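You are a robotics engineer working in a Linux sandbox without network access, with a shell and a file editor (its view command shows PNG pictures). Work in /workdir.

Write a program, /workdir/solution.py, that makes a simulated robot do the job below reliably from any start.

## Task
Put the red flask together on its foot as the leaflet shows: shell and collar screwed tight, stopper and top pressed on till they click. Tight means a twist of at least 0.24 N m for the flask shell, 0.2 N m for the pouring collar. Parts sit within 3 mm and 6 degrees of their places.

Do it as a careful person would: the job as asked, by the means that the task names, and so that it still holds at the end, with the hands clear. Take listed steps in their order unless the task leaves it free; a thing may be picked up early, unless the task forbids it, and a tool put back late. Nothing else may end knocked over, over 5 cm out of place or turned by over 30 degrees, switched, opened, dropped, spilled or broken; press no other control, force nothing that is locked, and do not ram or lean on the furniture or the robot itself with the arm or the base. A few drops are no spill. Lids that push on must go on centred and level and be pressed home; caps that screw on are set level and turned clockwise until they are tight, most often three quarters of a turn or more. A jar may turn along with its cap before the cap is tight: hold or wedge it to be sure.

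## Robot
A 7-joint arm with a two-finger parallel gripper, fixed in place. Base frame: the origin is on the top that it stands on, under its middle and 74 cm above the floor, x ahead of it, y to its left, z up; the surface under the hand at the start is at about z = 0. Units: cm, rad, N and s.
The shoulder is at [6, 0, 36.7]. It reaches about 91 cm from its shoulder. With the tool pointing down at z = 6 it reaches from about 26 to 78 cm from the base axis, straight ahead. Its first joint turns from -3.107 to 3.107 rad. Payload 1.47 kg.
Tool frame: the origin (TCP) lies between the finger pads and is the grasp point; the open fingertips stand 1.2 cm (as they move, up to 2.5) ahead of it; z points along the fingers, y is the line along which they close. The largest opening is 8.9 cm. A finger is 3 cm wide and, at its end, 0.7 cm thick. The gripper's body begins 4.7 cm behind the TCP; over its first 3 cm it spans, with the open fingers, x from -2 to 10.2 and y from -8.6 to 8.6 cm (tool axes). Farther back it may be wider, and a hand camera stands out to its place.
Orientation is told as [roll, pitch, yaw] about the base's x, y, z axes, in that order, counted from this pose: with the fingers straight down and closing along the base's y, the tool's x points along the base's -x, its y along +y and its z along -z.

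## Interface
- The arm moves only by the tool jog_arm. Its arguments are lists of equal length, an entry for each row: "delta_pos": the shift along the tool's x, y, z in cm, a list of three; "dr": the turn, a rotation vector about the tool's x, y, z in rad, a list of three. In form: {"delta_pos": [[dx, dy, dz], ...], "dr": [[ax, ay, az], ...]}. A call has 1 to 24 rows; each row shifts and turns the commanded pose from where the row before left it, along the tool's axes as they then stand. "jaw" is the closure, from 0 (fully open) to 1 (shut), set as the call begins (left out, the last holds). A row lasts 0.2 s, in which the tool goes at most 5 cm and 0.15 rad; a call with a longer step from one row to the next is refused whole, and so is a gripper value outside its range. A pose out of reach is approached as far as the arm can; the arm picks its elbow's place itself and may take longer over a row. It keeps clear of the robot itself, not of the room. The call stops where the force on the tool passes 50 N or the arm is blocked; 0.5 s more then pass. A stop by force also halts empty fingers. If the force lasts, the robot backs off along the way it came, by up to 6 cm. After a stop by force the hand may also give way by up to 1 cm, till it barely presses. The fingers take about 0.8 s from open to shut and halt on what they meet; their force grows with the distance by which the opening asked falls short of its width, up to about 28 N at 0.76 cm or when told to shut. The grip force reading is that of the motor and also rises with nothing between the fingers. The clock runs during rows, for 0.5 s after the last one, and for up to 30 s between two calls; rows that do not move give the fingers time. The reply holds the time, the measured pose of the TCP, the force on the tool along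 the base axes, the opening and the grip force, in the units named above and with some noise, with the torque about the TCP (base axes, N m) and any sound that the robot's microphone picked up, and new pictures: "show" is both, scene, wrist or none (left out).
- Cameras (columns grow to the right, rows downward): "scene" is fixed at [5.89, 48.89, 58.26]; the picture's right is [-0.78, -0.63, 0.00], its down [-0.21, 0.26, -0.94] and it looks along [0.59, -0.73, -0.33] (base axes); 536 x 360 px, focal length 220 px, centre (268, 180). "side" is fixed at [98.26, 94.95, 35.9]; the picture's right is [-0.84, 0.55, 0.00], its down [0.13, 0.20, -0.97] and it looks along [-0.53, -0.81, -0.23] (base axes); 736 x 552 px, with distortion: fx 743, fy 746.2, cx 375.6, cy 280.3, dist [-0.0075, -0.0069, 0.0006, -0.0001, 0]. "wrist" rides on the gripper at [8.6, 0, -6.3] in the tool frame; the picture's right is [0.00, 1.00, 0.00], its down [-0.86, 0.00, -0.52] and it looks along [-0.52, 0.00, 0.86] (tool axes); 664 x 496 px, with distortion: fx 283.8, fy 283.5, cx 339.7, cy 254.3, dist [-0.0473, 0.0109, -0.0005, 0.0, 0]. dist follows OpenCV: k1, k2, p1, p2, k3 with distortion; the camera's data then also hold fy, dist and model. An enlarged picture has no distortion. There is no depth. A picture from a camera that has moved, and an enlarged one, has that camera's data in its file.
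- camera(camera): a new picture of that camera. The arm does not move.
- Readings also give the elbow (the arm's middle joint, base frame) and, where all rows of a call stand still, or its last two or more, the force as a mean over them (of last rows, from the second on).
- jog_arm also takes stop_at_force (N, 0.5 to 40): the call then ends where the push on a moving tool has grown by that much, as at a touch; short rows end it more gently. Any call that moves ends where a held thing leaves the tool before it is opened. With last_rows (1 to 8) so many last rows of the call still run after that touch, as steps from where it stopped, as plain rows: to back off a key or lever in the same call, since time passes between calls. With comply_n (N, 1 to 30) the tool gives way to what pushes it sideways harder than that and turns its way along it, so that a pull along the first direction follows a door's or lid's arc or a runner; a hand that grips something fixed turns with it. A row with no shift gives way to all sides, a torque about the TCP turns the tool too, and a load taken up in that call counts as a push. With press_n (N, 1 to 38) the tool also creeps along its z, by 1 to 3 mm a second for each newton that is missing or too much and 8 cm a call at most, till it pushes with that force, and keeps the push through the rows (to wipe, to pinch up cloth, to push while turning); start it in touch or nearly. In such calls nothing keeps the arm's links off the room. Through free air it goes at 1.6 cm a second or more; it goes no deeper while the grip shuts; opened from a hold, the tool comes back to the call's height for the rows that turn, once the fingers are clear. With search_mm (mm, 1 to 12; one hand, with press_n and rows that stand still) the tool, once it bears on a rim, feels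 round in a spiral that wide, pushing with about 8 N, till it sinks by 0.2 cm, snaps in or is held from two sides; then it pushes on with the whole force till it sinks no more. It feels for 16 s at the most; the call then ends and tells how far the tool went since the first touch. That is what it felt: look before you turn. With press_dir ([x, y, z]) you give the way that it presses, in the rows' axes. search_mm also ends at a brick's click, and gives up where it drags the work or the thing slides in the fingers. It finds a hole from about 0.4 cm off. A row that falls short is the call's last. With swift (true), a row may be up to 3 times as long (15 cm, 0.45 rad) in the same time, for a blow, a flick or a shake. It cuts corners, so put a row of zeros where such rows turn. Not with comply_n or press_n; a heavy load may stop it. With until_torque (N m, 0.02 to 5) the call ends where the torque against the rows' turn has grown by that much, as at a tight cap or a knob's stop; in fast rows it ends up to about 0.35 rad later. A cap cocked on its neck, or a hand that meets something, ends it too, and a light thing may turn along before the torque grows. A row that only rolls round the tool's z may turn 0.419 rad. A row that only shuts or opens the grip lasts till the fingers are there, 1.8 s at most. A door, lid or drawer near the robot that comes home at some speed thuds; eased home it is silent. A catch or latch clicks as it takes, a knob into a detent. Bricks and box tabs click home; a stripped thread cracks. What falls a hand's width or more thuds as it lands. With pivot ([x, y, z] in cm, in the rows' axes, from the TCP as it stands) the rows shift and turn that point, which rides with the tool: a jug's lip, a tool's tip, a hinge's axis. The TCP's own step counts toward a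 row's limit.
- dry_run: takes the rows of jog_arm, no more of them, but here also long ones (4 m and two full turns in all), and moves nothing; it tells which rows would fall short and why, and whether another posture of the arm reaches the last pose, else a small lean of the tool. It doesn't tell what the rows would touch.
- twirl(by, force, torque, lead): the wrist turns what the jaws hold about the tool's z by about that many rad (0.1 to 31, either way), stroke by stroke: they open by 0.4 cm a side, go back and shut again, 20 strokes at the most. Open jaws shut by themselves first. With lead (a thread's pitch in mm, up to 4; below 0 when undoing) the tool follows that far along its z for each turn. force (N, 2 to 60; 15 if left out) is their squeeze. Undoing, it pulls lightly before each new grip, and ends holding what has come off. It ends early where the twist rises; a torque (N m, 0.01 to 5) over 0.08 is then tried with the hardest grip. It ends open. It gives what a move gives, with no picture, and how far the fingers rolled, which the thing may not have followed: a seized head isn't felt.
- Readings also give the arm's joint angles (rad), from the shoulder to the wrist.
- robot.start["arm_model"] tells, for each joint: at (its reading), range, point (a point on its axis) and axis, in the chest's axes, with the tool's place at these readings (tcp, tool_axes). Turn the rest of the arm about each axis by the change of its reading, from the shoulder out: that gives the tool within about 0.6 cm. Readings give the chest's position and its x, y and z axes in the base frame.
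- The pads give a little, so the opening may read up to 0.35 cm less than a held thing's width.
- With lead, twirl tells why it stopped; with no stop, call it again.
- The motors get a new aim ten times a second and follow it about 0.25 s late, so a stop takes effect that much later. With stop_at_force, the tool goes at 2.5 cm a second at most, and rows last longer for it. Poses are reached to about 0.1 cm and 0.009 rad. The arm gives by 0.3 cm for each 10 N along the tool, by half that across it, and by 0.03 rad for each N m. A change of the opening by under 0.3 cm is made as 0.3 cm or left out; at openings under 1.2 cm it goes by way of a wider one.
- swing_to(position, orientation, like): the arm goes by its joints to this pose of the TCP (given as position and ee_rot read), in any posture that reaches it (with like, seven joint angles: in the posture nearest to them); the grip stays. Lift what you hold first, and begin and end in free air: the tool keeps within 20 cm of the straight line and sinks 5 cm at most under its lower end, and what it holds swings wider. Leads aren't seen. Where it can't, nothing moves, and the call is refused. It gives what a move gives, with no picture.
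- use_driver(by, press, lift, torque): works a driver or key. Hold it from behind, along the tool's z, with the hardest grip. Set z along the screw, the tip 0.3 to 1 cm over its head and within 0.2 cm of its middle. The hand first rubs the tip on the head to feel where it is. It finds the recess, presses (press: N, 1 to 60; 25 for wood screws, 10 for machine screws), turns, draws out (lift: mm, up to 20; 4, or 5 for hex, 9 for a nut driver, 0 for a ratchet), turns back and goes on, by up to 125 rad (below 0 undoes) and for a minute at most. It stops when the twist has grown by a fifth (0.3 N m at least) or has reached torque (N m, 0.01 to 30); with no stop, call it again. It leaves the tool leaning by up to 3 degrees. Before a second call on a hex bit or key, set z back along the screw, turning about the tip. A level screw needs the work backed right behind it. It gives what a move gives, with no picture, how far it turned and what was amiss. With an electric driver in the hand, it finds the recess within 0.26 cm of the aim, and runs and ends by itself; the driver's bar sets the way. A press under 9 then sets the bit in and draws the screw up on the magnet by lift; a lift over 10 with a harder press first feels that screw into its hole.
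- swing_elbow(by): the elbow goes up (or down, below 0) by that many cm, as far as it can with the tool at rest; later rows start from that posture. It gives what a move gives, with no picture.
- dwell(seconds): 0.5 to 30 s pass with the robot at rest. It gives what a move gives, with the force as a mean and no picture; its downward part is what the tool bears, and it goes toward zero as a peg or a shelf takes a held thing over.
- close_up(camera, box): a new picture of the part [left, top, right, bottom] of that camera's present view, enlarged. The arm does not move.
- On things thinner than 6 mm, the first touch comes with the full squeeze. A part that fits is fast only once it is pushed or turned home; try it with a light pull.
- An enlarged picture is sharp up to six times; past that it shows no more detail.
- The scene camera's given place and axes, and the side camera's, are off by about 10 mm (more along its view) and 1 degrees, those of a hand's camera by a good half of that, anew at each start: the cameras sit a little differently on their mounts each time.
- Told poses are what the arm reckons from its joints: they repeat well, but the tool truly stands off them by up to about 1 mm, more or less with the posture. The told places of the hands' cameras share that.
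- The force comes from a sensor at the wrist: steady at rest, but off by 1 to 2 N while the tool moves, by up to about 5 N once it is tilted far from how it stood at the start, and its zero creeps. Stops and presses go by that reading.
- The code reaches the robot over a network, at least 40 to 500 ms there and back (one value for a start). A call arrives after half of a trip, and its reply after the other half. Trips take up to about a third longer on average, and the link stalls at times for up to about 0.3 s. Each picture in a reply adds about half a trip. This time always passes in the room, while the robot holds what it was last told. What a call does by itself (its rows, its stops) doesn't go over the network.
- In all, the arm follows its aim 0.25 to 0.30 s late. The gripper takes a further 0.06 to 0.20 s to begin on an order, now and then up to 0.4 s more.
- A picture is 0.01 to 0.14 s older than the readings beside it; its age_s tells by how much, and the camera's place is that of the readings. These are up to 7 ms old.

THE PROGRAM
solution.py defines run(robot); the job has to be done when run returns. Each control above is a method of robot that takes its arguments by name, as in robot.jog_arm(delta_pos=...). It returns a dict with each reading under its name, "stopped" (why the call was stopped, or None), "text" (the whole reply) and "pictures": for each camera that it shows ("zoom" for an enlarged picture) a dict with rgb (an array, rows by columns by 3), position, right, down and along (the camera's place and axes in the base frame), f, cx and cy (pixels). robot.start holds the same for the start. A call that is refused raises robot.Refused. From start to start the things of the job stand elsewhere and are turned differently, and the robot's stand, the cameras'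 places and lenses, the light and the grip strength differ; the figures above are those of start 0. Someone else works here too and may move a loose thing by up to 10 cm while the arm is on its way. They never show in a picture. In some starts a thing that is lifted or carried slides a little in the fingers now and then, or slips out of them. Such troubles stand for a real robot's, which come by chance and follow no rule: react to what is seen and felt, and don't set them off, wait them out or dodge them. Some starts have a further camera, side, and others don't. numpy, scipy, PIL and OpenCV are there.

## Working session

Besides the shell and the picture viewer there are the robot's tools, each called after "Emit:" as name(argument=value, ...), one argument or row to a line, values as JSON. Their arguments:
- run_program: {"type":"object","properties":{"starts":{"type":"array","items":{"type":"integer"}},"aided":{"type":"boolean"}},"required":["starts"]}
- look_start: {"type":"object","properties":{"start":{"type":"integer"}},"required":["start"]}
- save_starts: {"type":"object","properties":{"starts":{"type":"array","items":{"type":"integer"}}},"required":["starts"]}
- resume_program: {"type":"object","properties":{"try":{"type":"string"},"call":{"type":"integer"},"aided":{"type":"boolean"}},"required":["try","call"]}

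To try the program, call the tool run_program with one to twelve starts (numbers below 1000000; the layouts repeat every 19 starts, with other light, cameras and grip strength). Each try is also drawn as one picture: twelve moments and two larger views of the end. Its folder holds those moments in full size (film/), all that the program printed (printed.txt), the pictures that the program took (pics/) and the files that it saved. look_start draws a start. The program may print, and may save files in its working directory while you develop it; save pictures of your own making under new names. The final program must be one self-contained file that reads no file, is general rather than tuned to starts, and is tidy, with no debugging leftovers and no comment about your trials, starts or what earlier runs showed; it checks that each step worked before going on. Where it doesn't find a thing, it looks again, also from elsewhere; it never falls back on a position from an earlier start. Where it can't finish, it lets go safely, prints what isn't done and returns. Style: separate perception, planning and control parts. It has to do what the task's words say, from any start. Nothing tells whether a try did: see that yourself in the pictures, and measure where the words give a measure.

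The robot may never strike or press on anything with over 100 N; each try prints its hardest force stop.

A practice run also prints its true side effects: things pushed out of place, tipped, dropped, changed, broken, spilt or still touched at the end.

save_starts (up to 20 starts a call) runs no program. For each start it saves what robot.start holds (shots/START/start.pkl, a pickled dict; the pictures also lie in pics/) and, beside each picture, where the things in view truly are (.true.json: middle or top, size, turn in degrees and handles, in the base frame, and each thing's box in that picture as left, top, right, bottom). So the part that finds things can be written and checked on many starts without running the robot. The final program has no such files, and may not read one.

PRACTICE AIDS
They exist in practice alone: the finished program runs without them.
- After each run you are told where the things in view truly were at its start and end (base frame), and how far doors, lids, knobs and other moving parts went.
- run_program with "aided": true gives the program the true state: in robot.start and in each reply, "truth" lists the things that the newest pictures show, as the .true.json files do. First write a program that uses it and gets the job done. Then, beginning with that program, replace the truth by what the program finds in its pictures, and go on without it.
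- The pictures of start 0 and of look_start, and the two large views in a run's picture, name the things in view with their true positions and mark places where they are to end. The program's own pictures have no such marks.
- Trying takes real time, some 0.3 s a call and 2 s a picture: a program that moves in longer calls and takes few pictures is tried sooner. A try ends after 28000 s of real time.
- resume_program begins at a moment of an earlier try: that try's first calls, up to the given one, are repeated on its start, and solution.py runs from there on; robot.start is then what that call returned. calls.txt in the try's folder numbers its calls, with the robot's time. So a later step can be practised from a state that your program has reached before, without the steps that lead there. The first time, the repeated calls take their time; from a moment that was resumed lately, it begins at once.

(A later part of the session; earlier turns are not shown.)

```bash
cd /workdir && sed -n 330,620p src/f_job.py
```

```text
            arm.feel(arm.aim_tcp + share * stroke, force=6)
        arm.move(arm.aim_tcp - 0.1 * stroke + 2 * Z, stride=1.0)
        bench.fell.add(SEAL)
        bench.lose(SEAL)

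    def put_down(self):
        """Rest the held part on a free spot of the board, and let go of it there."""
        arm, bench, (shape, pose) = self.arm, self.bench, self.arm.held
        tcp, tool = landing(bench, shape, pose, arm.opening + 1.5)
        try:
            arm.travel(tcp + 2 * Z, tool)
        except Mishap:
            if not arm.feels_part():
                raise
        arm.feel(at_height(arm.aim_tcp, tcp[2] - 1.0), force=2.5, stride=0.25)
        pose = arm.held_pose()
        arm.release()
        bench.fell.add(shape)
        bench.note(shape, bench.loose, bench.settled(shape, pose))

    def carrying_pose(self, base, yaw):
        """The TCP and the tool's axes that hold the part upright with its underside at base."""
        pose = self.arm.held[1]
        tool = turn(swing_between(tool_at(yaw) @ pose.axis, Z)) @ tool_at(yaw)
        return base - tool @ pose.base, tool

    def hold_over(self, place, yaw):
        """Bring the held part's underside to a place, upright."""
        goal = place
        for _ in range(3):
            self.arm.move(*self.carrying_pose(goal, yaw), stride=1.0)
            miss = at_height(place - self.arm.held_pose().base, 0)
            if np.linalg.norm(miss) < 0.08:
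                break
            goal = goal + 0.6 * miss

    def lower(self, shape):
        """Lower the held part till it rests. Returns whether it went in far enough."""
        arm, handling, floor = self.arm, HANDLING[shape], self.bench.middle[2]
        if shape is SEAL:   # too soft to be felt; the fingertips stop short of the liner's shoulder
            drop = arm.tcp[2] - finger_reach(arm.opening) - (floor + handling.seat + 0.5)
        else:
            overshoot = 0.2 if shape is CUSHION else 0.5
            drop = arm.held_pose().base[2] - (floor + handling.seat) + overshoot
        arm.feel(arm.aim_tcp - drop * Z, force=2 if shape is SEAL else 3,
                 stride=0.5 if shape is SHELL else 0.25)
        if shape is not CUSHION and arm.held_pose().base[2] > floor + handling.rest:
            self.scout.check_hold()
        return shape is CUSHION or arm.held_pose().base[2] < floor + handling.rest

    def set_on(self, shape):
        """Carry the held part to the flask, lower it till it rests there, and let go.

        Where it catches, it is raised a little and tried again, turned a little and slightly aside.
        """
        arm, bench = self.arm, self.bench
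        rest = bench.home(shape, HANDLING[shape].rest).base
        yaw = best_yaw(bench, lambda a: self.carrying_pose(rest, a), arm.opening + 1.2, bench.flask,
                       bench.yaw)
        arm.travel(*self.carrying_pose(at_height(rest, bench.flask_top + 1.4), yaw))
        self.scout.check_hold()
        height = bench.flask_top + 0.4
        for attempt in range(14):
            aside = 0.02 * max(attempt - 3, 0) * heading(2.4 * attempt)
            self.hold_over(at_height(rest + aside, height), yaw)
            if self.lower(shape):
                break
            height, yaw = arm.held_pose().base[2] + 0.35, yaw + 0.07
            arm.rise(0.35)
        else:
            raise Mishap('it does not go into its place')
        pose = bench.home(shape) if shape is CUSHION else arm.held_pose()
        arm.release(0.9 if shape in RUBBER else 1.5)
        arm.move(at_height(arm.aim_tcp, pose.at(shape.height + 3.8)[2]), tool_at(yaw), stride=1.5)
        if not self.scout.see_on_flask(shape, [pose]):
            raise Mishap('it is not seen on the flask')


class Fastener:
    """Presses and screws parts home that rest on the flask. The hand starts and ends over it."""

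    def __init__(self, arm, bench):
        self.arm, self.bench, self.clicked = arm, bench, set()

    def fasten(self, shape, again):
        """Returns whether the part's own sign was met: its twist, or its click."""
        arm = self.arm
        if again and shape not in SCREWED:
            arm.roll(np.pi / 2 if arm.joints[6] < 0 else -np.pi / 2)
        if shape is CUSHION:
            self.seat_cushion()
        elif shape is SEAL:
            self.press(self.bench.home(SEAL).at(SEAL.height), 3.8, 36 if again else 26)
        elif shape in SCREWED:
            return self.screw(shape)
        elif shape in LATCHED:
            if self.press(self.bench.flask[shape].at(shape.height), 0.8 * shape.radius - 0.3, 42):
                self.clicked.add(shape)
            arm.open_to(7.0)
            return shape in self.clicked
        return True

    def press(self, top, opening, limit):
        """Press down with the fingertips, till a click or a force. Returns whether it clicked."""
        arm = self.arm
        arm.open_to(opening)
        arm.move_exactly(at_height(top, arm.aim_tcp[2]), tool_at(arm.yaw))
        arm.wait()
        unloaded, clicks = arm.force, arm.clicks
        lowest = at_height(arm.aim_tcp, top[2] + finger_reach(opening) - 1.0)
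        if not arm.feel(lowest, force=2, stride=0.3):
            raise Mishap('the fingers found nothing to press')
        touch = arm.aim_tcp
        for _ in range(30):
            load = arm.force - unloaded
            if arm.clicks > clicks or load[2] > limit:
                break
            arm.push(at_height(0.7 * (top - arm.tcp) + 0.012 * load, -0.2))
        arm.move(at_height(touch, arm.tcp[2] + 0.1), stride=0.4)
        if arm.squeeze > 1.5:   # a soft ring has wedged itself between the fingers
            arm.release()
        arm.rise(1.5, stride=0.5)
        return arm.clicks > clicks

    def seat_cushion(self):
        """Press the cushion down by its floor, drawing it to the middle of the foot."""
        arm, middle = self.arm, self.bench.middle
        floor = self.bench.flask[CUSHION].at(CUSHION_FLOOR)
        arm.open_to(0)
        arm.move_exactly(at_height(floor, arm.aim_tcp[2]), tool_at(arm.yaw))
        arm.feel(at_height(arm.aim_tcp, floor[2] + finger_reach(0) - 0.6), force=2, stride=0.25)
        if level_gap(floor, middle) > 0.15:
            beyond = middle + 0.3 * (middle - floor)
            arm.feel(at_height(beyond, arm.aim_tcp[2] - 0.1), force=6, stride=0.1)
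            arm.feel(arm.aim_tcp - 0.8 * Z, force=3, stride=0.2)
        arm.rise(2.5, stride=1.0)
        arm.open_to(6.0)

    def grip_thread(self, shape, wrist):
        """Take a screwed part from above, with the last joint at this angle. Returns the TCP."""
        arm, bench = self.arm, self.bench
        arm.open_to(HANDLING[shape].width + 1.6)
        arm.roll(wrist - arm.joints[6])
        pose = bench.home(shape, bench.flask[shape].base[2] - bench.middle[2])
        tcp, tool = top_grasp(bench, shape, pose, arm.yaw)
        arm.move_exactly(at_height(tcp, arm.aim_tcp[2]), tool)
        arm.feel(at_height(arm.aim_tcp, tcp[2] + 0.1))
        arm.open_to(0)
        return tcp

    def leave_thread(self, shape):
        arm = self.arm
        arm.open_to(HANDLING[shape].width + 1.6)
        arm.rise(shape.height - HANDLING[shape].tips + 1.5)
        arm.roll(wrist_angle(arm.tcp, arm.roomy_tool(arm.tcp)) - arm.joints[6])

    def screw(self, shape):
        """Start the thread under a light push, run it down, then turn on till the twist is felt."""
        arm, twist = self.arm, TWIST[shape]
        tcp = self.grip_thread(shape, -2.6)
        arm.roll(5.2, 0.3, press_n=4, until_torque=0.15)
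        for _ in range(3):
            if arm.twirl(20, twist):
                break
        arm.move_exactly(at_height(tcp, arm.aim_tcp[2]), tool_at(arm.yaw))
        if arm.joints[6] > 1.5:
            arm.roll(-2.0)
        arm.wait()
        unloaded = arm.twist
        arm.open_to(0)
        for _ in range(40):
            if arm.twist - unloaded >= twist:
                break
            arm.push(0 * Z, 0.02 if arm.twist - unloaded < 0.04 else 0.006)
        tight = arm.twist - unloaded >= twist
        self.leave_thread(shape)
        return tight

    def unscrew(self, shape):
        self.grip_thread(shape, 0.0)
        self.arm.twirl(-25, 0.8)
        self.leave_thread(shape)


class Job:
    """The leaflet's steps in their order, each checked before the next."""
    STEPS_FOR_A_PART = 36

    def __init__(self, robot):
        self.bench = Bench()
        self.arm = Arm(robot, self.bench)
        self.scout = Scout(self.arm, Eyes(robot, self.arm), self.bench)
        self.carrier = Carrier(self.arm, self.scout, self.bench)
        self.fastener = Fastener(self.arm, self.bench)
        self.to_do, self.steps, self.fastenings = list(HANDLING), Counter(), Counter()
        self.shaken = False   # whether a part has fallen since the flask was last seen in order

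    def prepare(self):
        for _ in range(3):
            try:
                return self.scout.survey()
            except Mishap as mishap:
                print(f'Survey: {mishap}; looking again.')
        raise Stuck('the work place could not be made out')

    def advance(self, shape):
        """Do the one thing that a part needs next."""
        arm, bench = self.arm, self.bench
        if arm.swerve > 0.9 and shape not in bench.flask:
            arm.untwist()
        if bench.lost:
            self.scout.locate_lost()
        elif shape in bench.loose and self.shaken:
            self.review()
        elif shape in bench.loose and lies_awkwardly(bench, shape):
            self.carrier.rescue(shape)
        elif shape in bench.loose or not bench.is_set_on(shape):
            self.carrier.pick(shape)
            self.carrier.set_on(shape)
        else:
            self.finish(shape)

    def finish(self, shape):
        """Fasten a part and check it. If that fails twice running, set the part on afresh."""
        arm, bench = self.arm, self.bench
        over = at_height(bench.home(shape).base, bench.flask_top + 3.8)
        if np.linalg.norm(arm.tcp - over) > 2:
            arm.hover(over)
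        again = self.fastenings[shape] % 2 == 1
        self.fastenings[shape] += 1
        fastened = self.fastener.fasten(shape, again)
        seated = self.scout.check_seat(shape)
        if seated and fastened:
            self.to_do.remove(shape)
        elif self.fastenings[shape] >= 6:
            raise Stuck(f'the {shape.name} does not go home')
        elif again and not seated and shape is not SEAL and shape not in self.fastener.clicked:
            if shape in SCREWED:
                self.fastener.unscrew(shape)
                self.scout.find_on_flask(shape)
            self.carrier.pick(shape)
            self.carrier.set_on(shape)

    def review(self):
        """Go back to an earlier step if its part, not yet held by the shell, is out of place."""
        bench, order = self.bench, list(HANDLING)
        done, self.shaken = order[:-len(self.to_do)], False
        for shape in [] if SHELL in done else done[1:] or done:
            if not self.scout.find_on_flask(shape):
                bench.fell.add(shape)
                bench.lose(shape)
            if shape in bench.lost or not bench.is_home(shape):
                self.to_do = order[order.index(shape):]
                return

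    def let_go(self):
        """Put down what is held, free the fingers and raise the hand."""
        arm = self.arm
        with suppress(Mishap):
            if arm.held:
                self.bench.fell.add(arm.held[0])
                if arm.feels_part():
                    self.carrier.put_down()
        with suppress(Mishap):
            arm.release()
            arm.move(at_height(arm.aim_tcp, max(arm.aim_tcp[2] + 4, TRAVEL_HEIGHT)), stride=2.0)

    def assemble(self):
        self.prepare()
        while self.to_do:
            shape = self.to_do[0]
            self.steps[shape] += 1
            if self.steps[shape] > self.STEPS_FOR_A_PART:
                raise Stuck('too many tries')
            try:
                self.advance(shape)
            except Mishap as mishap:
                print(f'The {shape.name}: {mishap}; looking again.')
                self.let_go()
                self.bench.lose(shape)
                self.shaken = shape in self.bench.fell


def run(robot):
    job = Job(robot)
    try:
        job.assemble()
        print('The flask is assembled.')
    except Stuck as reason:
        print(f'Not done: {", ".join(shape.name for shape in job.to_do)} ({reason}).')
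    job.let_go()
```

```bash
cd /workdir && cat src/b_shapes.py src/b_shapes2.py; cat /tmp/exp.py; cat dev/res.py dev/drop.sh dev/hooks.py
```

```text
# ======================================================================================
# Shapes
# ======================================================================================

@dataclass(frozen=True)
class Pose:
    """Where a turned part is: the middle of its underside, and its axis from there to its top."""
    base: np.ndarray
    axis: np.ndarray = field(default_factory=Z.copy)

    def at(self, height):
        return self.base + height * self.axis

    def moved(self, shift, rotation=np.eye(3), pivot=np.zeros(3)):
        return Pose(pivot + rotation @ (self.base - pivot) + shift, rotation @ self.axis)

    @property
    def tilt(self):
        return angle_between(self.axis, Z)


class Lathe:
    """A turned part. The outline is its half section as (radius, height), counter-clockwise."""
    CELL = 0.02

    def __init__(self, name, outline, rings):
        self.name = name
        self.outline = np.array(outline, float)
        self.rings = np.array(rings, float)
        self.radius, self.height = self.outline.max(0)
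        self.squash = np.zeros((3, 3))
        sides = np.diff(self.outline, axis=0)
        self.bends = [(corner, sides[k:k + 2]) for k, corner in enumerate(outline[1:-1])
                      if corner not in rings and sides[k:k + 2, 1].max() > 0]
        corners = np.round(self.outline / self.CELL).astype(np.int32) + [0, 2]
        solid = np.zeros(corners.max(0)[::-1] + 3, np.uint8)
        cv2.fillPoly(solid, [corners], 1)
        self.solid = cv2.erode(solid, np.ones((5, 5), np.uint8)) > 0

    def squeezed(self, direction, width):
        """The same part, pressed oval to this width along a direction."""
        oval = copy(self)
        oval.squash = np.outer(direction, direction) * max(1 - width / 2 / self.radius, 0)
        return oval

    def hull(self, pose, margin=0.0):
        """Points round both ends of the part, a margin outside it."""
        first = unit(np.cross(pose.axis, [0.3, 0.5, 0.1]))
        a = np.arange(16)[:, None] * np.pi / 8
        rim = (self.radius + margin) * (np.cos(a) * first + np.sin(a) * np.cross(pose.axis, first))
        return np.concatenate([pose.at(0) + rim, pose.at(self.height) + rim])

    def rests(self):
        """The poses in which the part lies still on a flat top, with its middle over the origin."""
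        heights, radii = np.nonzero(self.solid)
        centroid = np.array([0, (np.average(heights, weights=radii) - 2) * self.CELL])
        corners = np.vstack([self.outline, self.outline * [-1, 1]])
        corners = corners[ConvexHull(corners).vertices]
        for a, b in zip(corners, np.roll(corners, -1, axis=0)):
            across, up = side = unit(b - a)
            length = (b - a) @ side
            if up >= 0 and length > 0.5 and -0.15 < (centroid - a) @ side < length + 0.15:
                yield Pose(np.array([-up * self.height / 2, 0, a @ [up, -across]]),
                           np.array([up, 0, across]))

    def contains(self, pose, points):
        offset = points - pose.base
        z = offset @ pose.axis
        r = np.sqrt(np.maximum(np.einsum('...i,...i', offset, offset) - z * z, 0))
        rows, columns = self.solid.shape
        return self.solid[np.clip(z / self.CELL + 2.5, 0, rows - 1).astype(int),
                          np.minimum(r / self.CELL + 0.5, columns - 1).astype(int)]

    def hides(self, pose, points, eye):
        """Which of the points this part covers, seen from the eye."""
        reach = np.hypot(self.radius, self.height / 2)
        rays = unit(eye - points)
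        nearest = np.einsum('ni,ni->n', pose.at(self.height / 2) - points, rays)
        steps = np.maximum(nearest[:, None] + np.arange(-reach, reach, 0.09), 0)
        return self.contains(pose, points[:, None] + steps[..., None] * rays[:, None]).any(1)

    def edges(self, pose, eye, spacing):
        """Points on the rings and side contours that the eye sees, and the edge's way at each."""
        eye_z = (eye - pose.base) @ pose.axis
        outward = eye - pose.at(eye_z) + 1e-6 * np.array([0.3, 0.5, 0.7])
        eye_r = np.linalg.norm(outward)
        side = unit(np.cross(pose.axis, outward))
        frame = np.array([np.cross(side, pose.axis), side, pose.axis])
        points, ways = [], []

        def ring(r, z, shown=lambda cosine: cosine > -2):
            count = max(12, int(2 * np.pi * r / spacing))
            a = (np.arange(count) + 0.5) * 2 * np.pi / count
            a = a[shown(np.cos(a))]
            points.append(np.stack([r * np.cos(a), r * np.sin(a), np.full(len(a), z)], 1))
            ways.append(np.stack([-np.sin(a), np.cos(a), np.zeros(len(a))], 1))

        for r, z in self.rings:
            ring(r, z)
        for (r, z), slopes in self.bends:
            ring(r, z, lambda cosine: np.logical_xor(
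                *[dz * (eye_r * cosine - r) > dr * (eye_z - z) for dr, dz in slopes]))
        for (r0, z0), (r1, z1) in zip(self.outline, self.outline[1:]):
            count = int(np.hypot(r1 - r0, z1 - z0) / spacing + 0.3)
            if z1 - z0 < 0.05 or count == 0:
                continue
            cosine = (r0 + (r1 - r0) / (z1 - z0) * (eye_z - z0)) / eye_r
            if abs(cosine) >= 1:
                continue
            for sine in np.sqrt(1 - cosine ** 2) * np.array([1, -1]):
                a, b = np.array([[r0 * cosine, r0 * sine, z0], [r1 * cosine, r1 * sine, z1]])
                points.append(a + np.outer((np.arange(count) + 0.5) / count, b - a))
                ways.append(np.tile(unit(b - a), (count, 1)))
        points, ways = pose.base + np.concatenate(points) @ frame, np.concatenate(ways) @ frame
        seen = ~self.hides(pose, points, eye)
        return (points - (points - pose.base) @ self.squash)[seen], ways[seen]


FOOT = Lathe('foot',
             [(0, 0), (4.05, 0), (4.05, 0.8), (3.37, 1.0), (3.37, 2.07), (3.25, 2.2), (3.04, 2.2),
              (3.04, 0.5), (2.7, 0.5), (2.7, 1.1), (2.5, 1.1), (2.35, 0.95), (2.35, 0.5), (0, 0.5)],
             [(3.37, 2.07), (3.25, 2.2), (3.04, 2.2), (2.7, 1.1), (2.5, 1.1), (2.35, 0.95),
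              (2.35, 0.5)])
CUSHION = Lathe('cushion',
                [(0, 0), (2.2, 0), (2.29, 0.1), (2.29, 1.8), (2.1, 1.8), (1.94, 1.65), (1.94, 0.5),
                 (0, 0.5)],
                [(2.29, 0.1), (2.29, 1.8), (2.1, 1.8), (1.94, 1.65), (1.94, 0.5)])
LINER = Lathe('liner',
              [(0, 0), (1.77, 0), (1.85, 1.5), (2.37, 1.5), (2.66, 2.1), (2.79, 2.8), (2.79, 10.3),
               (2.61, 11.3), (2.15, 12.2), (1.7, 12.2), (1.7, 13.55), (1.55, 13.7), (1.3, 13.7),
               (1.3, 9), (0, 9)],
              [(1.77, 0), (2.15, 12.2), (1.7, 13.55), (1.55, 13.7), (1.3, 13.7)])
SEAL = Lathe('seal',
             [(1.75, 0.1), (1.85, 0), (2.25, 0), (2.25, 0.6), (1.85, 0.6), (1.75, 0.5)],
             [(1.75, 0.1), (2.25, 0), (2.25, 0.6), (1.85, 0.6)])
SHELL = Lathe('shell',
              [(3.4, 0), (3.67, 0), (3.67, 10.8), (2.68, 13.2), (2.14, 13.2), (2.14, 14.69),
               (2.04, 14.8), (1.76, 14.8), (1.76, 12.8), (3.4, 10.4)],
              [(3.67, 0), (3.67, 10.8), (2.68, 13.2), (2.14, 14.69), (2.04, 14.8), (1.76, 14.8)]
              + [(3.69, z) for z in (2.3, 4.8, 8.85, 9.2)])
COLLAR = Lathe('collar',
               [(2.2, 0), (3.0, 0), (3.0, 0.4), (2.55, 0.4), (2.55, 1.9), (2.45, 2.0), (1.9, 2.0),
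                (1.9, 2.6), (1.55, 2.6), (1.35, 2.4), (1.35, 1.6), (2.2, 1.6)],
               [(3.0, 0), (3.0, 0.4), (2.55, 1.9), (2.45, 2.0), (1.9, 2.0), (1.9, 2.6), (1.55, 2.6),
                (1.35, 2.4)])
STOPPER = Lathe('stopper',
                [(0, 0), (1.1, 0), (1.29, 0.2), (1.29, 2.0), (1.7, 2.0), (1.7, 3.4), (1.5, 3.6),
                 (0, 3.6)],
                [(1.29, 0.2), (1.7, 2.0), (1.7, 3.4), (1.5, 3.6)])
TOP = Lathe('top',
            [(2.7, 0), (2.96, 0), (2.96, 4.6), (2.76, 4.8), (0, 4.8), (0, 4.5), (2.7, 4.5)],
            [(2.7, 0), (2.96, 0), (2.96, 4.6), (2.76, 4.8), (2.7, 4.5)])
RUBBER, SCREWED, LATCHED = (CUSHION, SEAL), (SHELL, COLLAR), (STOPPER, TOP)

BOARD_HALF_LENGTH, BOARD_HALF_WIDTH, BOARD_THICKNESS = 34.0, 14.0, 2.4
FOOT_FLOOR = CUSHION_FLOOR = 0.5
PEG_LUG_HEIGHT = 1.0


@dataclass(frozen=True)
class Handling:
    """How a part is held and where it goes. Heights on the flask start at the foot's underside."""
    width: float   # of the part, where the fingers take it
    tips: float    # height of the fingertips over its underside
    give: float    # how much narrower than the part the fingers are asked to close
    onto: Lathe    # the part that centres it
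    rest: float    # highest that its underside lies when it has been set on properly
    seat: float    # height of its underside when it is home


# In the order of the leaflet's steps.
HANDLING = {
    CUSHION: Handling(width=4.58, tips=0.95, give=0.28, onto=FOOT, rest=1.0, seat=0.5),
    LINER: Handling(width=5.58, tips=7.8, give=0.58, onto=CUSHION, rest=1.3, seat=1.0),
    SEAL: Handling(width=4.5, tips=-0.6, give=0.09, onto=LINER, rest=14.9, seat=13.2),
    SHELL: Handling(width=4.28, tips=13.35, give=9.0, onto=FOOT, rest=2.15, seat=1.0),
    COLLAR: Handling(width=5.1, tips=0.7, give=9.0, onto=SHELL, rest=15.4, seat=14.2),
    STOPPER: Handling(width=3.4, tips=1.95, give=9.0, onto=COLLAR, rest=15.4, seat=14.9),
    TOP: Handling(width=5.92, tips=1.8, give=9.0, onto=STOPPER, rest=15.2, seat=14.7),
}
TWIST = {SHELL: 0.36, COLLAR: 0.31}   # half as much again as the task calls tight

def TS(robot):
    for t in robot.camera(camera='wrist')['truth']:
        if 'seal' in t['name']: return t
def experiment(job,robot):
    a,b,c=job.arm,job.bench,job.carrier; g=b.middle[2]
    def true():
        t=TS(robot); return np.array(t['centre']),t['tilt']
    def attempt(lean,cx,off,pre,ask,clear=0.12):
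        a.open_to(pre); p,_=true(); tool=tool_at(b.yaw,lean); y=tool[:,1]
        tcp=at_height(p+off*y,g)-tool@[-cx*np.sign(lean),0,finger_reach(ask)]
        corners=tcp+np.array([[x,0,finger_reach(pre)] for x in (-1.5,1.5)])@tool.T
        tcp=tcp+(g+clear-corners[:,2].min())*Z
        a.move_exactly(tcp+2*Z,tool)
        hit=a.feel(tcp,force=3,stride=0.4)
        a.open_to(ask); w0,g0=a.opening,a.squeeze
        a.follow([(a.aim_tcp+0.15*k*Z,a.aim_tool) for k in (1,2,3,4,5,8,12)],1)
        q,tilt=true(); a.wait(); a.wait(); q2,_=true()
        job.scout.eyes.close_up(SEAL,Pose(q-0.3*Z),0.5); off_=np.round((q-a.tcp)@a.tool,2)
        a.move(a.aim_tcp-1.6*Z,stride=0.5); a.open_to(pre); a.rise(2.5)
        print(lean,cx,ask,'hit',hit,'w',w0,g0,'seal up',round(q[2]-p[2],2),round(q2[2]-p[2],2),'off',off_,'tilt',tilt,'after',true())
    a.open_to(6); a.travel(b.loose[SEAL].at(6),tool_at(b.yaw))
    for lean in (-0.55,0.55):
        for cx,ask in ((1.2,0.35),(1.2,0),(1.4,0.35),(1.0,0.35)): attempt(lean,cx,1.95,2.0,ask)
    for lean in (0.275,-0.275): attempt(lean,0.7,1.85,2.0,0.5)
    for k in range(3): attempt(0,0,1.6,2.2,1.0,0.12+0.1*k)
# res.py run call [expfile] : solution.py = lib + hooks, restored to the job's state at that call; expfile may define experiment(job,robot)
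import sys,glob,pickle,subprocess
subprocess.run(['/workdir/dev/build.sh','dev'])
if sys.argv[1].endswith('.txt'): st=eval(open(sys.argv[1]).read())
else: st=pickle.load(open(sorted(glob.glob('/workdir/runs/'+sys.argv[1]+'*'))[-1]+'/states.pkl','rb'))[int(sys.argv[2])]
exp=open(sys.argv[3]).read() if len(sys.argv)>3 else ''
open('/workdir/solution.py','a').write('''
_ST=%r
def T(robot,*names):
    for t in robot.camera(camera='wrist')['truth']:
        if any(n in t['name'] for n in names): print('   ',t['name'],t['centre'],t['foot_top_z'],t['tilt'],t['yaw'])
def S(a,tag=''): print(tag,np.round(a.tcp,2),np.round(a.force,1),a.twist,a.opening)
def experiment(job,robot): job.assemble(); print('assembled')
%s
def _run(robot):
    robot.start={**robot.r.dwell(seconds=0.5),'pictures':robot.r.camera(camera='wrist')['pictures']}
    job=Job(robot); robot.job=job; b=job.bench; N={s.name:s for s in (FOOT,*HANDLING)}
    P=lambda d:{N[k]:Pose(np.array(v[0]),np.array(v[1])) for k,v in d.items()}
    b.set_board(None,np.array(_ST['back'])); b.flask=P(_ST['flask']); b.loose=P(_ST['loose']); b.lost=[N[x] for x in _ST['lost']]; b.fell={N[x] for x in _ST['fell']}
    b.peg=None if _ST['peg'] is None else np.array(_ST['peg']); job.scout.eyes.mount.error=np.array(_ST['mount']); job.to_do=[N[x] for x in _ST['to_do']]
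    for item in P(_ST['held']).items(): job.arm.held=item
    job.prepare=lambda:None
    try: experiment(job,robot)
    except Stuck as e: print('STUCK',e)
'''%(st,exp))
#!/bin/bash
cd /workdir; dev/build.sh dev; python3 - "$1" <<'P'
import sys
open('/workdir/solution.py','a').write(open('/workdir/dev/trouble.py').read()%sys.argv[1])
P
python3 -m py_compile solution.py


# ---------------------------------------------------------------- dev hooks (not in the final file)
import time as _time, pickle as _pickle, traceback as _tb
_TRUE={'foot':'flask foot','cushion':'rubber cushion','liner':'glass liner','seal':'neck seal','shell':'flask shell','collar':'pouring collar','stopper':'flask stopper','top':'flask top'}
class _Spy:
    def __init__(s,robot):
        s.r=robot; s.start=robot.start; s.Refused=robot.Refused; s.n=0; s.f=open('log.txt','w'); s.truth={}; s.clock=0; s.job=None; s.states={}
    def log(s,*a): print(*a,file=s.f,flush=True)
    def __getattr__(s,name):
        fn=getattr(s.r,name)
        def call(**kw):
            if s.job and s.job.bench.flask:
                b=s.job.bench; P=lambda d:{k.name:(v.base.tolist(),v.axis.tolist()) for k,v in d.items()}; h=s.job.arm.held
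                s.states[s.n]=dict(flask=P(b.flask),loose=P(b.loose),lost=[x.name for x in b.lost],fell=[x.name for x in b.fell],peg=None if b.peg is None else b.peg.tolist(),back=b.back.tolist(),mount=s.job.scout.eyes.mount.error.tolist(),to_do=[x.name for x in s.job.to_do],held=P({h[0]:h[1]}) if h else {})
            s.n+=1
            try: r=fn(**kw)
            except s.Refused as e: s.log(s.n,name,'REFUSED',e,str(kw)[:300]); raise
            for t in r.get('truth',[]):
                old=s.truth.get(t['name']); s.truth[t['name']]=t
                cur=_TRUE[s.job.to_do[0].name] if s.job and s.job.to_do else ''
                if old and t['name']!=cur and np.linalg.norm(np.subtract(old['centre'],t['centre']))>0.5: s.log('   TRUEMOVE',t['name'],old['centre'],t['centre'],t.get('tilt'),'during',cur)
            k={a:b for a,b in kw.items() if a not in('delta_pos','dr','camera')}
            if 'delta_pos' in kw: k['n']=len(kw['delta_pos'])
            k=' '.join(f'{a}={np.round(b,2).tolist() if not isinstance(b,str) else b}' for a,b in k.items())
            if 'position' in r and 'ee_rot' in r:
                s.clock=r['clock']
                extra=[l[:110] for l in r['text'].split('\n') if l.split(':')[0] not in('clock','position','ee_rot','ft_force','wrist_torque','width','gripper_force','joint angles','elbow','chest position','chest axes',"joints allow a turn about the tool's z of",'truth','mean force')]
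                extra=['TOUCH' if 'changed by as much' in l else l for l in extra]
                s.log(f"{s.n} {name[:5]} {k} t={r['clock']} p={r['position']} e={r['ee_rot']} F={r['ft_force']} Tz={r['wrist_torque'][2]} w={r['width']} g={r['gripper_force']} j={np.round(r['joint angles'],1).tolist()} el={np.round(r['elbow']).astype(int).tolist()}".replace(', ',','),*extra)
            elif name=='dry_run': s.log(s.n,name,r['text'][:200].replace('\n',' | '))
            return r
        return call
_run=run
def run(robot):
    global fit_pose,search,seems_gone
    spy=_Spy(robot); fit0=fit_pose; search0=search; gone0=seems_gone; fits=[]; t0=_time.process_time(); quiet=[]
    def fit_pose(v,shape,pose,slides,tilts=(),others=()):
        f=fit0(v,shape,pose,slides,tilts,others)
        t=spy.truth.get(_TRUE.get(shape.name)); mid=f.pose.at(shape.height/2)
        err='' if not t else 'err %s tilt %s'%(np.round(mid-t['centre'],2).tolist(),t['tilt'])
        if quiet:
            spy.log(f'   GLANCE@{spy.n} {shape.name} {f.support:.2f} scale {v.scale(mid):.1f} {err}'); return f
        spy.log(f'   FIT@{spy.n} {shape.name} {f.support:.2f} ev {f.evidence:.0f} base {np.round(f.pose.base,2).tolist()} axis {np.round(f.pose.axis,3).tolist()} moved {np.round(v.tool.T@(f.pose.base-pose.base),2).tolist()} {err}')
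        if f.support<0.53 or not t or np.linalg.norm(mid-t['centre'])>0.3 or f.pose.tilt>0.1:
            im=v.rgb.copy(); P,_=shape.edges(f.pose,v.eye,0.3); P=P[v.shows(P,others)]
            for u in v.project(P): cv2.circle(im,(int(u[0]*16),int(u[1]*16)),20,(0,255,0) if f.support>0.5 else (255,0,255),-1,cv2.LINE_AA,4)
            cv2.putText(im,f'{spy.n} {shape.name} {f.support:.2f}',(5,30),0,1,(0,0,255),2)
            cv2.imwrite(f'fit_{spy.n:03d}_{len(fits):03d}.jpg',im[...,::-1],[1,80])
        fits.append(dict(n=spy.n,shape=shape.name,support=f.support,guess=(pose.base,pose.axis),pose=(f.pose.base,f.pose.axis),slides=slides,tilts=tilts,others=[(a.name,b.base,b.axis) for a,b in others],tcp=v.tcp,tool=v.tool,w=v.opening,error=v.mount.error.copy(),eye=v.told_eye,focal=v.focal,centre=v.centre,truth=t))
        return f
    def seems_gone(*a):
        quiet.append(1)
        try: return gone0(*a)
        finally: quiet.pop()
    def wrap_(fn,name):
        def w(self,*a,**k):
            if isinstance(self,Job): spy.job=self
            spy.log('==',name,*[getattr(x,'name','') for x in a],f'(call {spy.n})')
            try: r=fn(self,*a,**k)
            except (Mishap,Stuck) as e: spy.log('!!',name,repr(e)); raise
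            if name=='survey': spy.log('   MOUNT',np.round(self.eyes.mount.error,3),'foot',self.bench.middle,'back',self.bench.back)
            if name in('check_seat','fasten'): spy.log('   ->',name,r)
            if name=='likely_places': spy.log('   PLACES',[(*np.round(p.base,1).tolist(),*np.round(p.axis,1).tolist()) for p in r])
            return r
        return w
    for cls in (Job,Scout,Carrier,Fastener):
        for name in ('prepare','survey','pick','set_on','fasten','check_seat','locate','likely_places','find_on_flask','rescue','review','put_down','let_go','unscrew','draw_seal_clear'):
            if hasattr(cls,name): setattr(cls,name,wrap_(getattr(cls,name),name))
    if '_trouble' in globals(): _trouble(spy)
    try: _run(spy)
    finally: _pickle.dump(spy.states,open('states.pkl','wb')); _pickle.dump(fits,open('fits.pkl','wb')); spy.log('cpu',_time.process_time()-t0)
```

```bash
cd /workdir && grep -H "looking again" runs/*/printed.txt | grep -v "^runs/05[3-6]" | sed 's#/printed.txt##; s#runs/##; s/; looking again.//' | awk -F: '{print $1":"$2":"$3}' | tail -90 | cut -c1-110; cat dev/trouble.py; grep -n "def finger_reach" -A8 src/c_perception.py
```

```text
037_start7:The stopper: it slipped out of the fingers
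037_start8:The liner: it slipped out of the fingers
037_start8:The seal: it is not seen in the fingers
037_start8:The collar: it slipped out of the fingers
037_start8:The top: it slipped out of the fingers
037_start9:The cushion: it is not seen in the fingers
037_start9:The liner: it slipped out of the fingers
037_start9:The liner: the collar has been moved
037_start9:The seal: it is not seen in the fingers
037_start9:The seal: it is not seen in the fingers
037_start9:The seal: it slipped
037_start9:The seal: the fingers met something
037_start9:The collar: it slipped out of the fingers
037_start9:The stopper: it slipped out of the fingers
043_start0:The seal: it is not seen in the fingers
044_start200:Survey: the robot refused a move (it found no way there; nothing moved)
044_start204:The stopper: it is no longer where it was
044_start204:The stopper: the arm did not get there (out of reach)
044_start204:The stopper: the arm did not get there (out of reach)
044_start204:The stopper: the arm did not get there (out of reach)
044_start204:The stopper: the arm did not get there (stopped in row 2
044_start204:The stopper: the arm did not get there (out of reach)
044_start204:The stopper: the arm did not get there (out of reach)
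044_start204:The stopper: the arm did not get there (out of reach)
044_start204:The stopper: the arm did not get there (out of reach)
044_start204:The stopper: the arm did not get there (out of reach)
044_start204:The stopper: the arm did not get there (out of reach)
044_start204:The stopper: the arm did not get there (stopped in row 3
044_start204:The stopper: the arm did not get there (out of reach)
044_start204:The stopper: the arm did not get there (out of reach)
044_start204:The stopper: the arm did not get there (out of reach)
044_start204:The stopper: the arm did not get there (out of reach)
044_start204:The stopper: the arm did not get there (out of reach)
044_start204:The stopper: the arm did not get there (out of reach)
044_start204:The stopper: the arm did not get there (out of reach)
044_start204:The stopper: the arm did not get there (out of reach)
044_start204:The stopper: the arm did not get there (out of reach)
044_start204:The stopper: the arm did not get there (out of reach)
044_start204:The stopper: the arm did not get there (stopped in row 13
044_start204:The stopper: the arm did not get there (out of reach)
044_start204:The stopper: the arm did not get there (out of reach)
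044_start204:The stopper: the arm did not get there (out of reach)
044_start204:The stopper: the arm did not get there (out of reach)
044_start204:The stopper: the arm did not get there (stopped in row 10
044_start204:The stopper: the arm did not get there (out of reach)
044_start204:The stopper: the arm did not get there (stopped in row 11
044_start204:The stopper: the arm did not get there (out of reach)
044_start204:The stopper: the arm did not get there (out of reach)
044_start204:The stopper: the arm did not get there (out of reach)
044_start204:The stopper: the arm did not get there (out of reach)
044_start204:The stopper: the arm did not get there (out of reach)
044_start204:The stopper: the arm did not get there (out of reach)
044_start204:The stopper: the arm did not get there (out of reach)
044_start204:The stopper: the arm did not get there (stopped in row 2
044_start204:The stopper: the arm did not get there (out of reach)
044_start204:The stopper: the arm did not get there (out of reach)
044_start204:The stopper: the arm did not get there (out of reach)
044_start204:The stopper: the arm did not get there (out of reach)
044_start204:The stopper: the arm did not get there (out of reach)
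044_start204:The stopper: the arm did not get there (out of reach)
044_start204:The stopper: the arm did not get there (out of reach)
044_start204:The stopper: the arm did not get there (out of reach)
044_start204:The stopper: the arm did not get there (out of reach)
044_start204:The stopper: the arm did not get there (out of reach)
044_start204:The stopper: the arm did not get there (out of reach)
044_start204:The stopper: the arm did not get there (out of reach)
044_start204:The stopper: the arm did not get there (stopped in row 6
044_start204:The stopper: the arm did not get there (out of reach)
044_start204:The stopper: the arm did not get there (out of reach)
044_start204:The stopper: the arm did not get there (out of reach)
044_start204:The stopper: the arm did not get there (out of reach)
044_start204:The stopper: the arm did not get there (out of reach)
044_start204:The stopper: the arm did not get there (out of reach)
044_start204:The stopper: the arm did not get there (out of reach)
044_start204:The stopper: the arm did not get there (out of reach)
044_start204:The stopper: the arm did not get there (stopped in row 3
044_start204:The stopper: the arm did not get there (out of reach)
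044_start204:The stopper: the arm did not get there (out of reach)
044_start204:The stopper: the arm did not get there (out of reach)
044_start204:The stopper: the arm did not get there (out of reach)
044_start204:The stopper: the arm did not get there (out of reach)
044_start206:The shell: it is not seen in the fingers
044_start207:The shell: it slipped
048_start203:The collar: it is no longer where it was
048_start204:The cushion: it is not seen in the fingers
050_start9:The seal: it is not seen in the fingers
050_start9:The seal: it is no longer seen on the flask
052_start213:The seal: it is not seen in the fingers
052_start213:The collar: it is no longer where it was
052_start218:The stopper: it slipped

_DROPS=%s
def _trouble(spy):
    import zlib
    rng=np.random.default_rng(zlib.crc32(np.ascontiguousarray(spy.start['pictures']['wrist']['rgb']).tobytes()))
    todo={k:rng.uniform(*_DROPS.get('span',(0.15,0.95))) for k,p in _DROPS.items() if k!='span' and rng.random()<p}
    spy.log('DROPS',todo); follow0=Arm.follow
    def follow(self,waypoints,stride=4.0):
        if self.held and self.held[0].name in todo and len(waypoints)>8 and stride>2 and stride<2.1:
            shape=self.held[0]; k=int(todo.pop(shape.name)*len(waypoints))
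            follow0(self,waypoints[:k+1],stride); w=self.opening
            spy.log('!! EMULATED DROP',shape.name,np.round(self.held_pose().base,1)); print('drop',shape.name,np.round(self.held_pose().base,1))
            held=self.held; self.held=None
            self.open_to(w+0.8); self.wait(); self.wait()
            for t in spy.camera(camera='wrist').get('truth',[]):
                if t['name']==_TRUE[shape.name]: spy.log('!! NOW',t['centre'],t['tilt']); print('   now',t['centre'],t['tilt'])
            if shape in RUBBER:
                self.open_to(w); self.held=held
                return follow0(self,waypoints[k:],stride)
            self.open_to(w-HANDLING[shape].give); self.held=held
            raise Mishap('it slipped out of the fingers')
        return follow0(self,waypoints,stride)
    Arm.follow=follow
_print=print; _said=[]
def print(*a,**k):
    if k: return _print(*a,**k)
    line=' '.join(map(str,a)); _said.append(line)
    if _said.count(line)<3: _print(line)
9:def finger_reach(opening):
10-    """How far the fingertips stand ahead of the TCP."""
11-    return float(np.interp(opening, [0, 2, 3.4, 4.6, 5.3, 6, 7.4, 8.9],
12-                           [2.41, 2.52, 2.46, 2.35, 2.24, 2.12, 1.76, 1.22]))
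13-
14-
15-class Mount:
16-    """How the wrist camera sits off its told place: a shift and a turn, in the tool's axes."""
17-
```

```bash
cd /workdir && for r in 044_start206 044_start207 052_start218; do echo "== $r"; grep -n -B5 -A10 -m1 '^!!' runs/$r/log.txt | cut -c1-250; done; grep -l "left the tool" runs/*/log.txt | tr '\n' ' '
```

```text
== 044_start206
== 044_start207
== 052_start218
300-235 jog_a jaw=1.0 n=1 t=445.4 p=[29.27,-5.93,6.95] e=[0.0,0.002,-0.766] F=[0.0,0.1,0.5] Tz=-0.01 w=3.38 g=28.0 j=[-0.1,0.1,-0.1,3.0,0.2,0.0,-2.7] el=[13,-1,66]
301-236 jog_a n=7 t=447.4 p=[29.3,-5.87,8.69] e=[0.0,-0.002,-0.766] F=[0.3,0.0,0.1] Tz=-0.02 w=3.38 g=28.3 j=[-0.1,-0.0,-0.2,3.0,-0.1,0.1,-2.6] el=[10,-1,66]
302-   FIT@237 stopper 0.61 ev 32 base [29.26, -5.9, 4.28] axis [-0.004, 0.001, 1.0] moved [0.01, -0.05, -0.06] err [0.05, -0.09, 0.08] tilt 0
303-== set_on stopper (call 238)
304-239 jog_a n=21 t=450.2 p=[37.42,-1.44,15.87] e=[0.0,-0.004,-0.764] F=[-0.3,0.3,0.3] Tz=-0.02 w=0.0 g=22.8 j=[0.1,-0.2,-0.1,2.8,-0.0,0.5,-2.4] el=[6,-1,67] stopped in row 9: the held thing left the tool; the commanded pose is now the measured one
305:!! set_on Mishap('it slipped')
306-== let_go (call 239)
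307-240 jog_a jaw=0.83 n=1 t=451.4 p=[37.45,-1.44,15.85] e=[0.0,-0.002,-0.764] F=[-0.2,0.1,0.2] Tz=-0.02 w=1.48 g=0.1 j=[0.1,-0.2,-0.1,2.8,-0.0,0.5,-2.4] el=[6,-1,67]
308-241 jog_a n=4 t=452.9 p=[37.4,-1.47,22.98] e=[0.0,-0.004,-0.764] F=[0.2,0.2,0.2] Tz=-0.01 w=1.48 g=0.0 j=[0.1,-0.4,-0.1,2.7,-0.1,0.8,-2.4] el=[0,-1,66]
309-== locate stopper (call 241)
310-242 jog_a jaw=0.0 n=1 t=454.5 p=[37.41,-1.5,22.96] e=[0.0,-0.004,-0.764] F=[0.4,0.2,0.5] Tz=-0.01 w=8.86 g=0.0 j=[0.1,-0.4,-0.1,2.7,-0.1,0.8,-2.4] el=[0,-1,66]
311-243 jog_a n=4 t=456.0 p=[37.86,-3.99,32.47] e=[0.002,-0.002,-0.768] F=[-0.2,0.2,0.4] Tz=-0.02 w=8.86 g=0.0 j=[0.0,-0.5,-0.2,2.5,-0.1,1.1,-2.4] el=[-4,-1,65]
312-245 jog_a n=7 t=458.2 p=[57.41,16.23,32.44] e=[-0.002,0.0,-0.768] F=[-0.2,0.2,0.4] Tz=-0.02 w=8.86 g=0.0 j=[0.2,0.2,0.1,1.8,-0.0,1.2,-2.1] el=[17,3,64]
313-247 jog_a n=4 t=460.6 p=[47.74,6.15,32.48] e=[0.0,-0.002,-0.768] F=[0.2,0.4,0.4] Tz=-0.02 w=8.86 g=0.1 j=[0.2,-0.2,-0.0,2.2,-0.0,1.1,-2.2] el=[7,0,67]
314-== likely_places stopper    (call 248)
315-   PLACES [(37.6, -1.6, 2.4, 0.0, 0.0, 1.0), (37.6, -1.8, 6.1, 0.0, 0.0, -1.0), (60.2, 24.0, 6.1, 0.0, 0.0, -1.0), (59.8, 23.8, 2.4, 0.0, 0.0, 1.0), (55.0, -0.4, 2.4, 0.0, 0.0, 1.0)]
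runs/023_start3/log.txt runs/024_start3/log.txt runs/025_start39/log.txt runs/025_start40/log.txt runs/025_start41/log.txt runs/025_start42/log.txt runs/025_start44/log.txt runs/025_start45/log.txt runs/025_start47/log.txt runs/029_start14/log.txt runs/029_start38/log.txt runs/029_start43/log.txt runs/029_start48/log.txt runs/030_start100/log.txt runs/030_start101/log.txt runs/030_start102/log.txt runs/030_start103/log.txt runs/030_start104/log.txt runs/030_start105/log.txt runs/030_start106/log.txt runs/030_start107/log.txt runs/030_start108/log.txt runs/030_start16/log.txt runs/030_start46/log.txt runs/030_start49/log.txt runs/032_start16/log.txt runs/033_start16/log.txt runs/034_start1/log.txt runs/034_start2/log.txt runs/034_start3/log.txt runs/034_start5/log.txt runs/036_start1/log.txt runs/036_start4/log.txt runs/037_start0/log.txt runs/037_start5/log.txt runs/037_start6/log.txt runs/037_start7/log.txt runs/037_start8/log.txt runs/037_start9/log.txt runs/042_start5/log.txt runs/043_start0/log.txt runs/048_start202/log.txt runs/048_start203/log.txt runs/048_start204/log.txt runs/050_start9/log.txt runs/051_start9/log.txt runs/052_start212/log.txt runs/052_start213/log.txt runs/052_start214/log.txt runs/052_start215/log.txt runs/052_start216/log.txt runs/052_start217/log.txt runs/052_start218/log.txt runs/052_start219/log.txt runs/052_start220/log.txt runs/052_start221/log.txt runs/052_start222/log.txt runs/052_start223/log.txt runs/054_start224/log.txt runs/054_start225/log.txt runs/054_start226/log.txt runs/054_start227/log.txt runs/054_start228/log.txt runs/054_start229/log.txt runs/054_start230/log.txt runs/054_start231/log.txt grep: runs/044_start206/log.txt: No such file or directory
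grep: runs/044_start207/log.txt: No such file or directory
```

```bash
cd /workdir && for r in 044_start206 044_start207; do echo "== $r"; ls runs/$r | head -20 | tr '\n' ' '; cat runs/$r/printed.txt; done; grep -n "left the tool" runs/044_start207/calls.txt | head; sed -n 1,5p runs/044_start207/calls.txt | cut -c1-300; grep -n -A14 -m1 'EMULATED DROP liner' runs/054_start226/log.txt | cut -c1-230
```

```text
== 044_start206
calls.txt film film.png pics printed.txt solution.py The shell: it is not seen in the fingers; looking again.
The flask is assembled.
== 044_start207
calls.txt film film.png pics printed.txt solution.py The shell: it slipped; looking again.
The flask is assembled.
1 0.9 s jog_arm
2 1.9 s jog_arm
3 3.9 s jog_arm
4 7.2 s jog_arm
5 8.7 s swing_to
118:!! EMULATED DROP liner [49.  11.9  6. ]
119-78 jog_a jaw=0.31 n=1 t=124.0 p=[48.98,11.8,15.9] e=[-0.009,0.011,-0.785] F=[-0.5,-0.2,0.0] Tz=0.02 w=6.16 g=0.1 j=[-0.0,0.2,0.3,2.3,-0.1,0.6,-2.0] el=[17,1,64]
120-79 dwell seconds=0.5 t=125.1 p=[48.98,11.81,15.9] e=[-0.009,0.011,-0.785] F=[-0.1,0.0,0.1] Tz=0.01 w=6.16 g=0.0 j=[-0.0,0.2,0.3,2.3,-0.1,0.6,-2.0] el=[17,1,64]
121-80 dwell seconds=0.5 t=126.3 p=[48.98,11.8,15.9] e=[-0.009,0.011,-0.785] F=[-0.2,-0.1,-0.2] Tz=0.01 w=6.16 g=0.0 j=[-0.0,0.2,0.3,2.3,-0.1,0.6,-2.0] el=[17,1,64]
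122-!! NOW [49.2, 11.7, 10.2] 0
123-82 jog_a jaw=0.46 n=1 t=128.5 p=[49.02,11.82,16.02] e=[-0.011,0.011,-0.785] F=[-0.6,0.0,2.3] Tz=0.01 w=5.24 g=17.2 j=[-0.0,0.2,0.3,2.3,-0.1,0.6,-2.0] el=[17,1,64]
124-!! set_on Mishap('it slipped out of the fingers')
125-== let_go (call 82)
126-== put_down (call 82)
127-   TRUEMOVE rubber cushion [49.1, 11.7, 3.8] [49.2, 11.2, 4.2] 11 during glass liner
128-83 jog_a n=11 t=131.0 p=[50.62,23.05,14.34] e=[-0.006,0.011,-0.787] F=[0.2,-0.3,0.1] Tz=0.02 w=4.56 g=0.0 j=[0.1,0.4,0.3,2.1,-0.2,0.7,-1.7] el=[22,4,62] stopped in row 10: the held thing left the tool; the commanded pose is no
129-84 jog_a jaw=0.54 n=1 t=132.1 p=[50.65,23.01,14.34] e=[-0.003,0.01,-0.789] F=[0.2,0.0,0.1] Tz=0.01 w=4.07 g=0.0 j=[0.1,0.4,0.3,2.1,-0.2,0.7,-1.7] el=[22,4,62]
130-!! put_down Mishap('it slipped')
131-85 jog_a jaw=0.37 n=1 t=133.4 p=[50.65,23.01,14.34] e=[-0.003,0.01,-0.789] F=[0.4,-0.1,0.1] Tz=0.01 w=5.56 g=0.1 j=[0.1,0.4,0.3,2.1,-0.2,0.7,-1.7] el=[22,4,62]
132-86 jog_a n=5 t=135.2 p=[50.6,23.09,23.05] e=[-0.002,0.01,-0.789] F=[0.4,-0.1,0.4] Tz=0.01 w=5.56 g=0.0 j=[0.1,0.2,0.4,2.1,-0.1,0.9,-1.8] el=[18,3,64]
```

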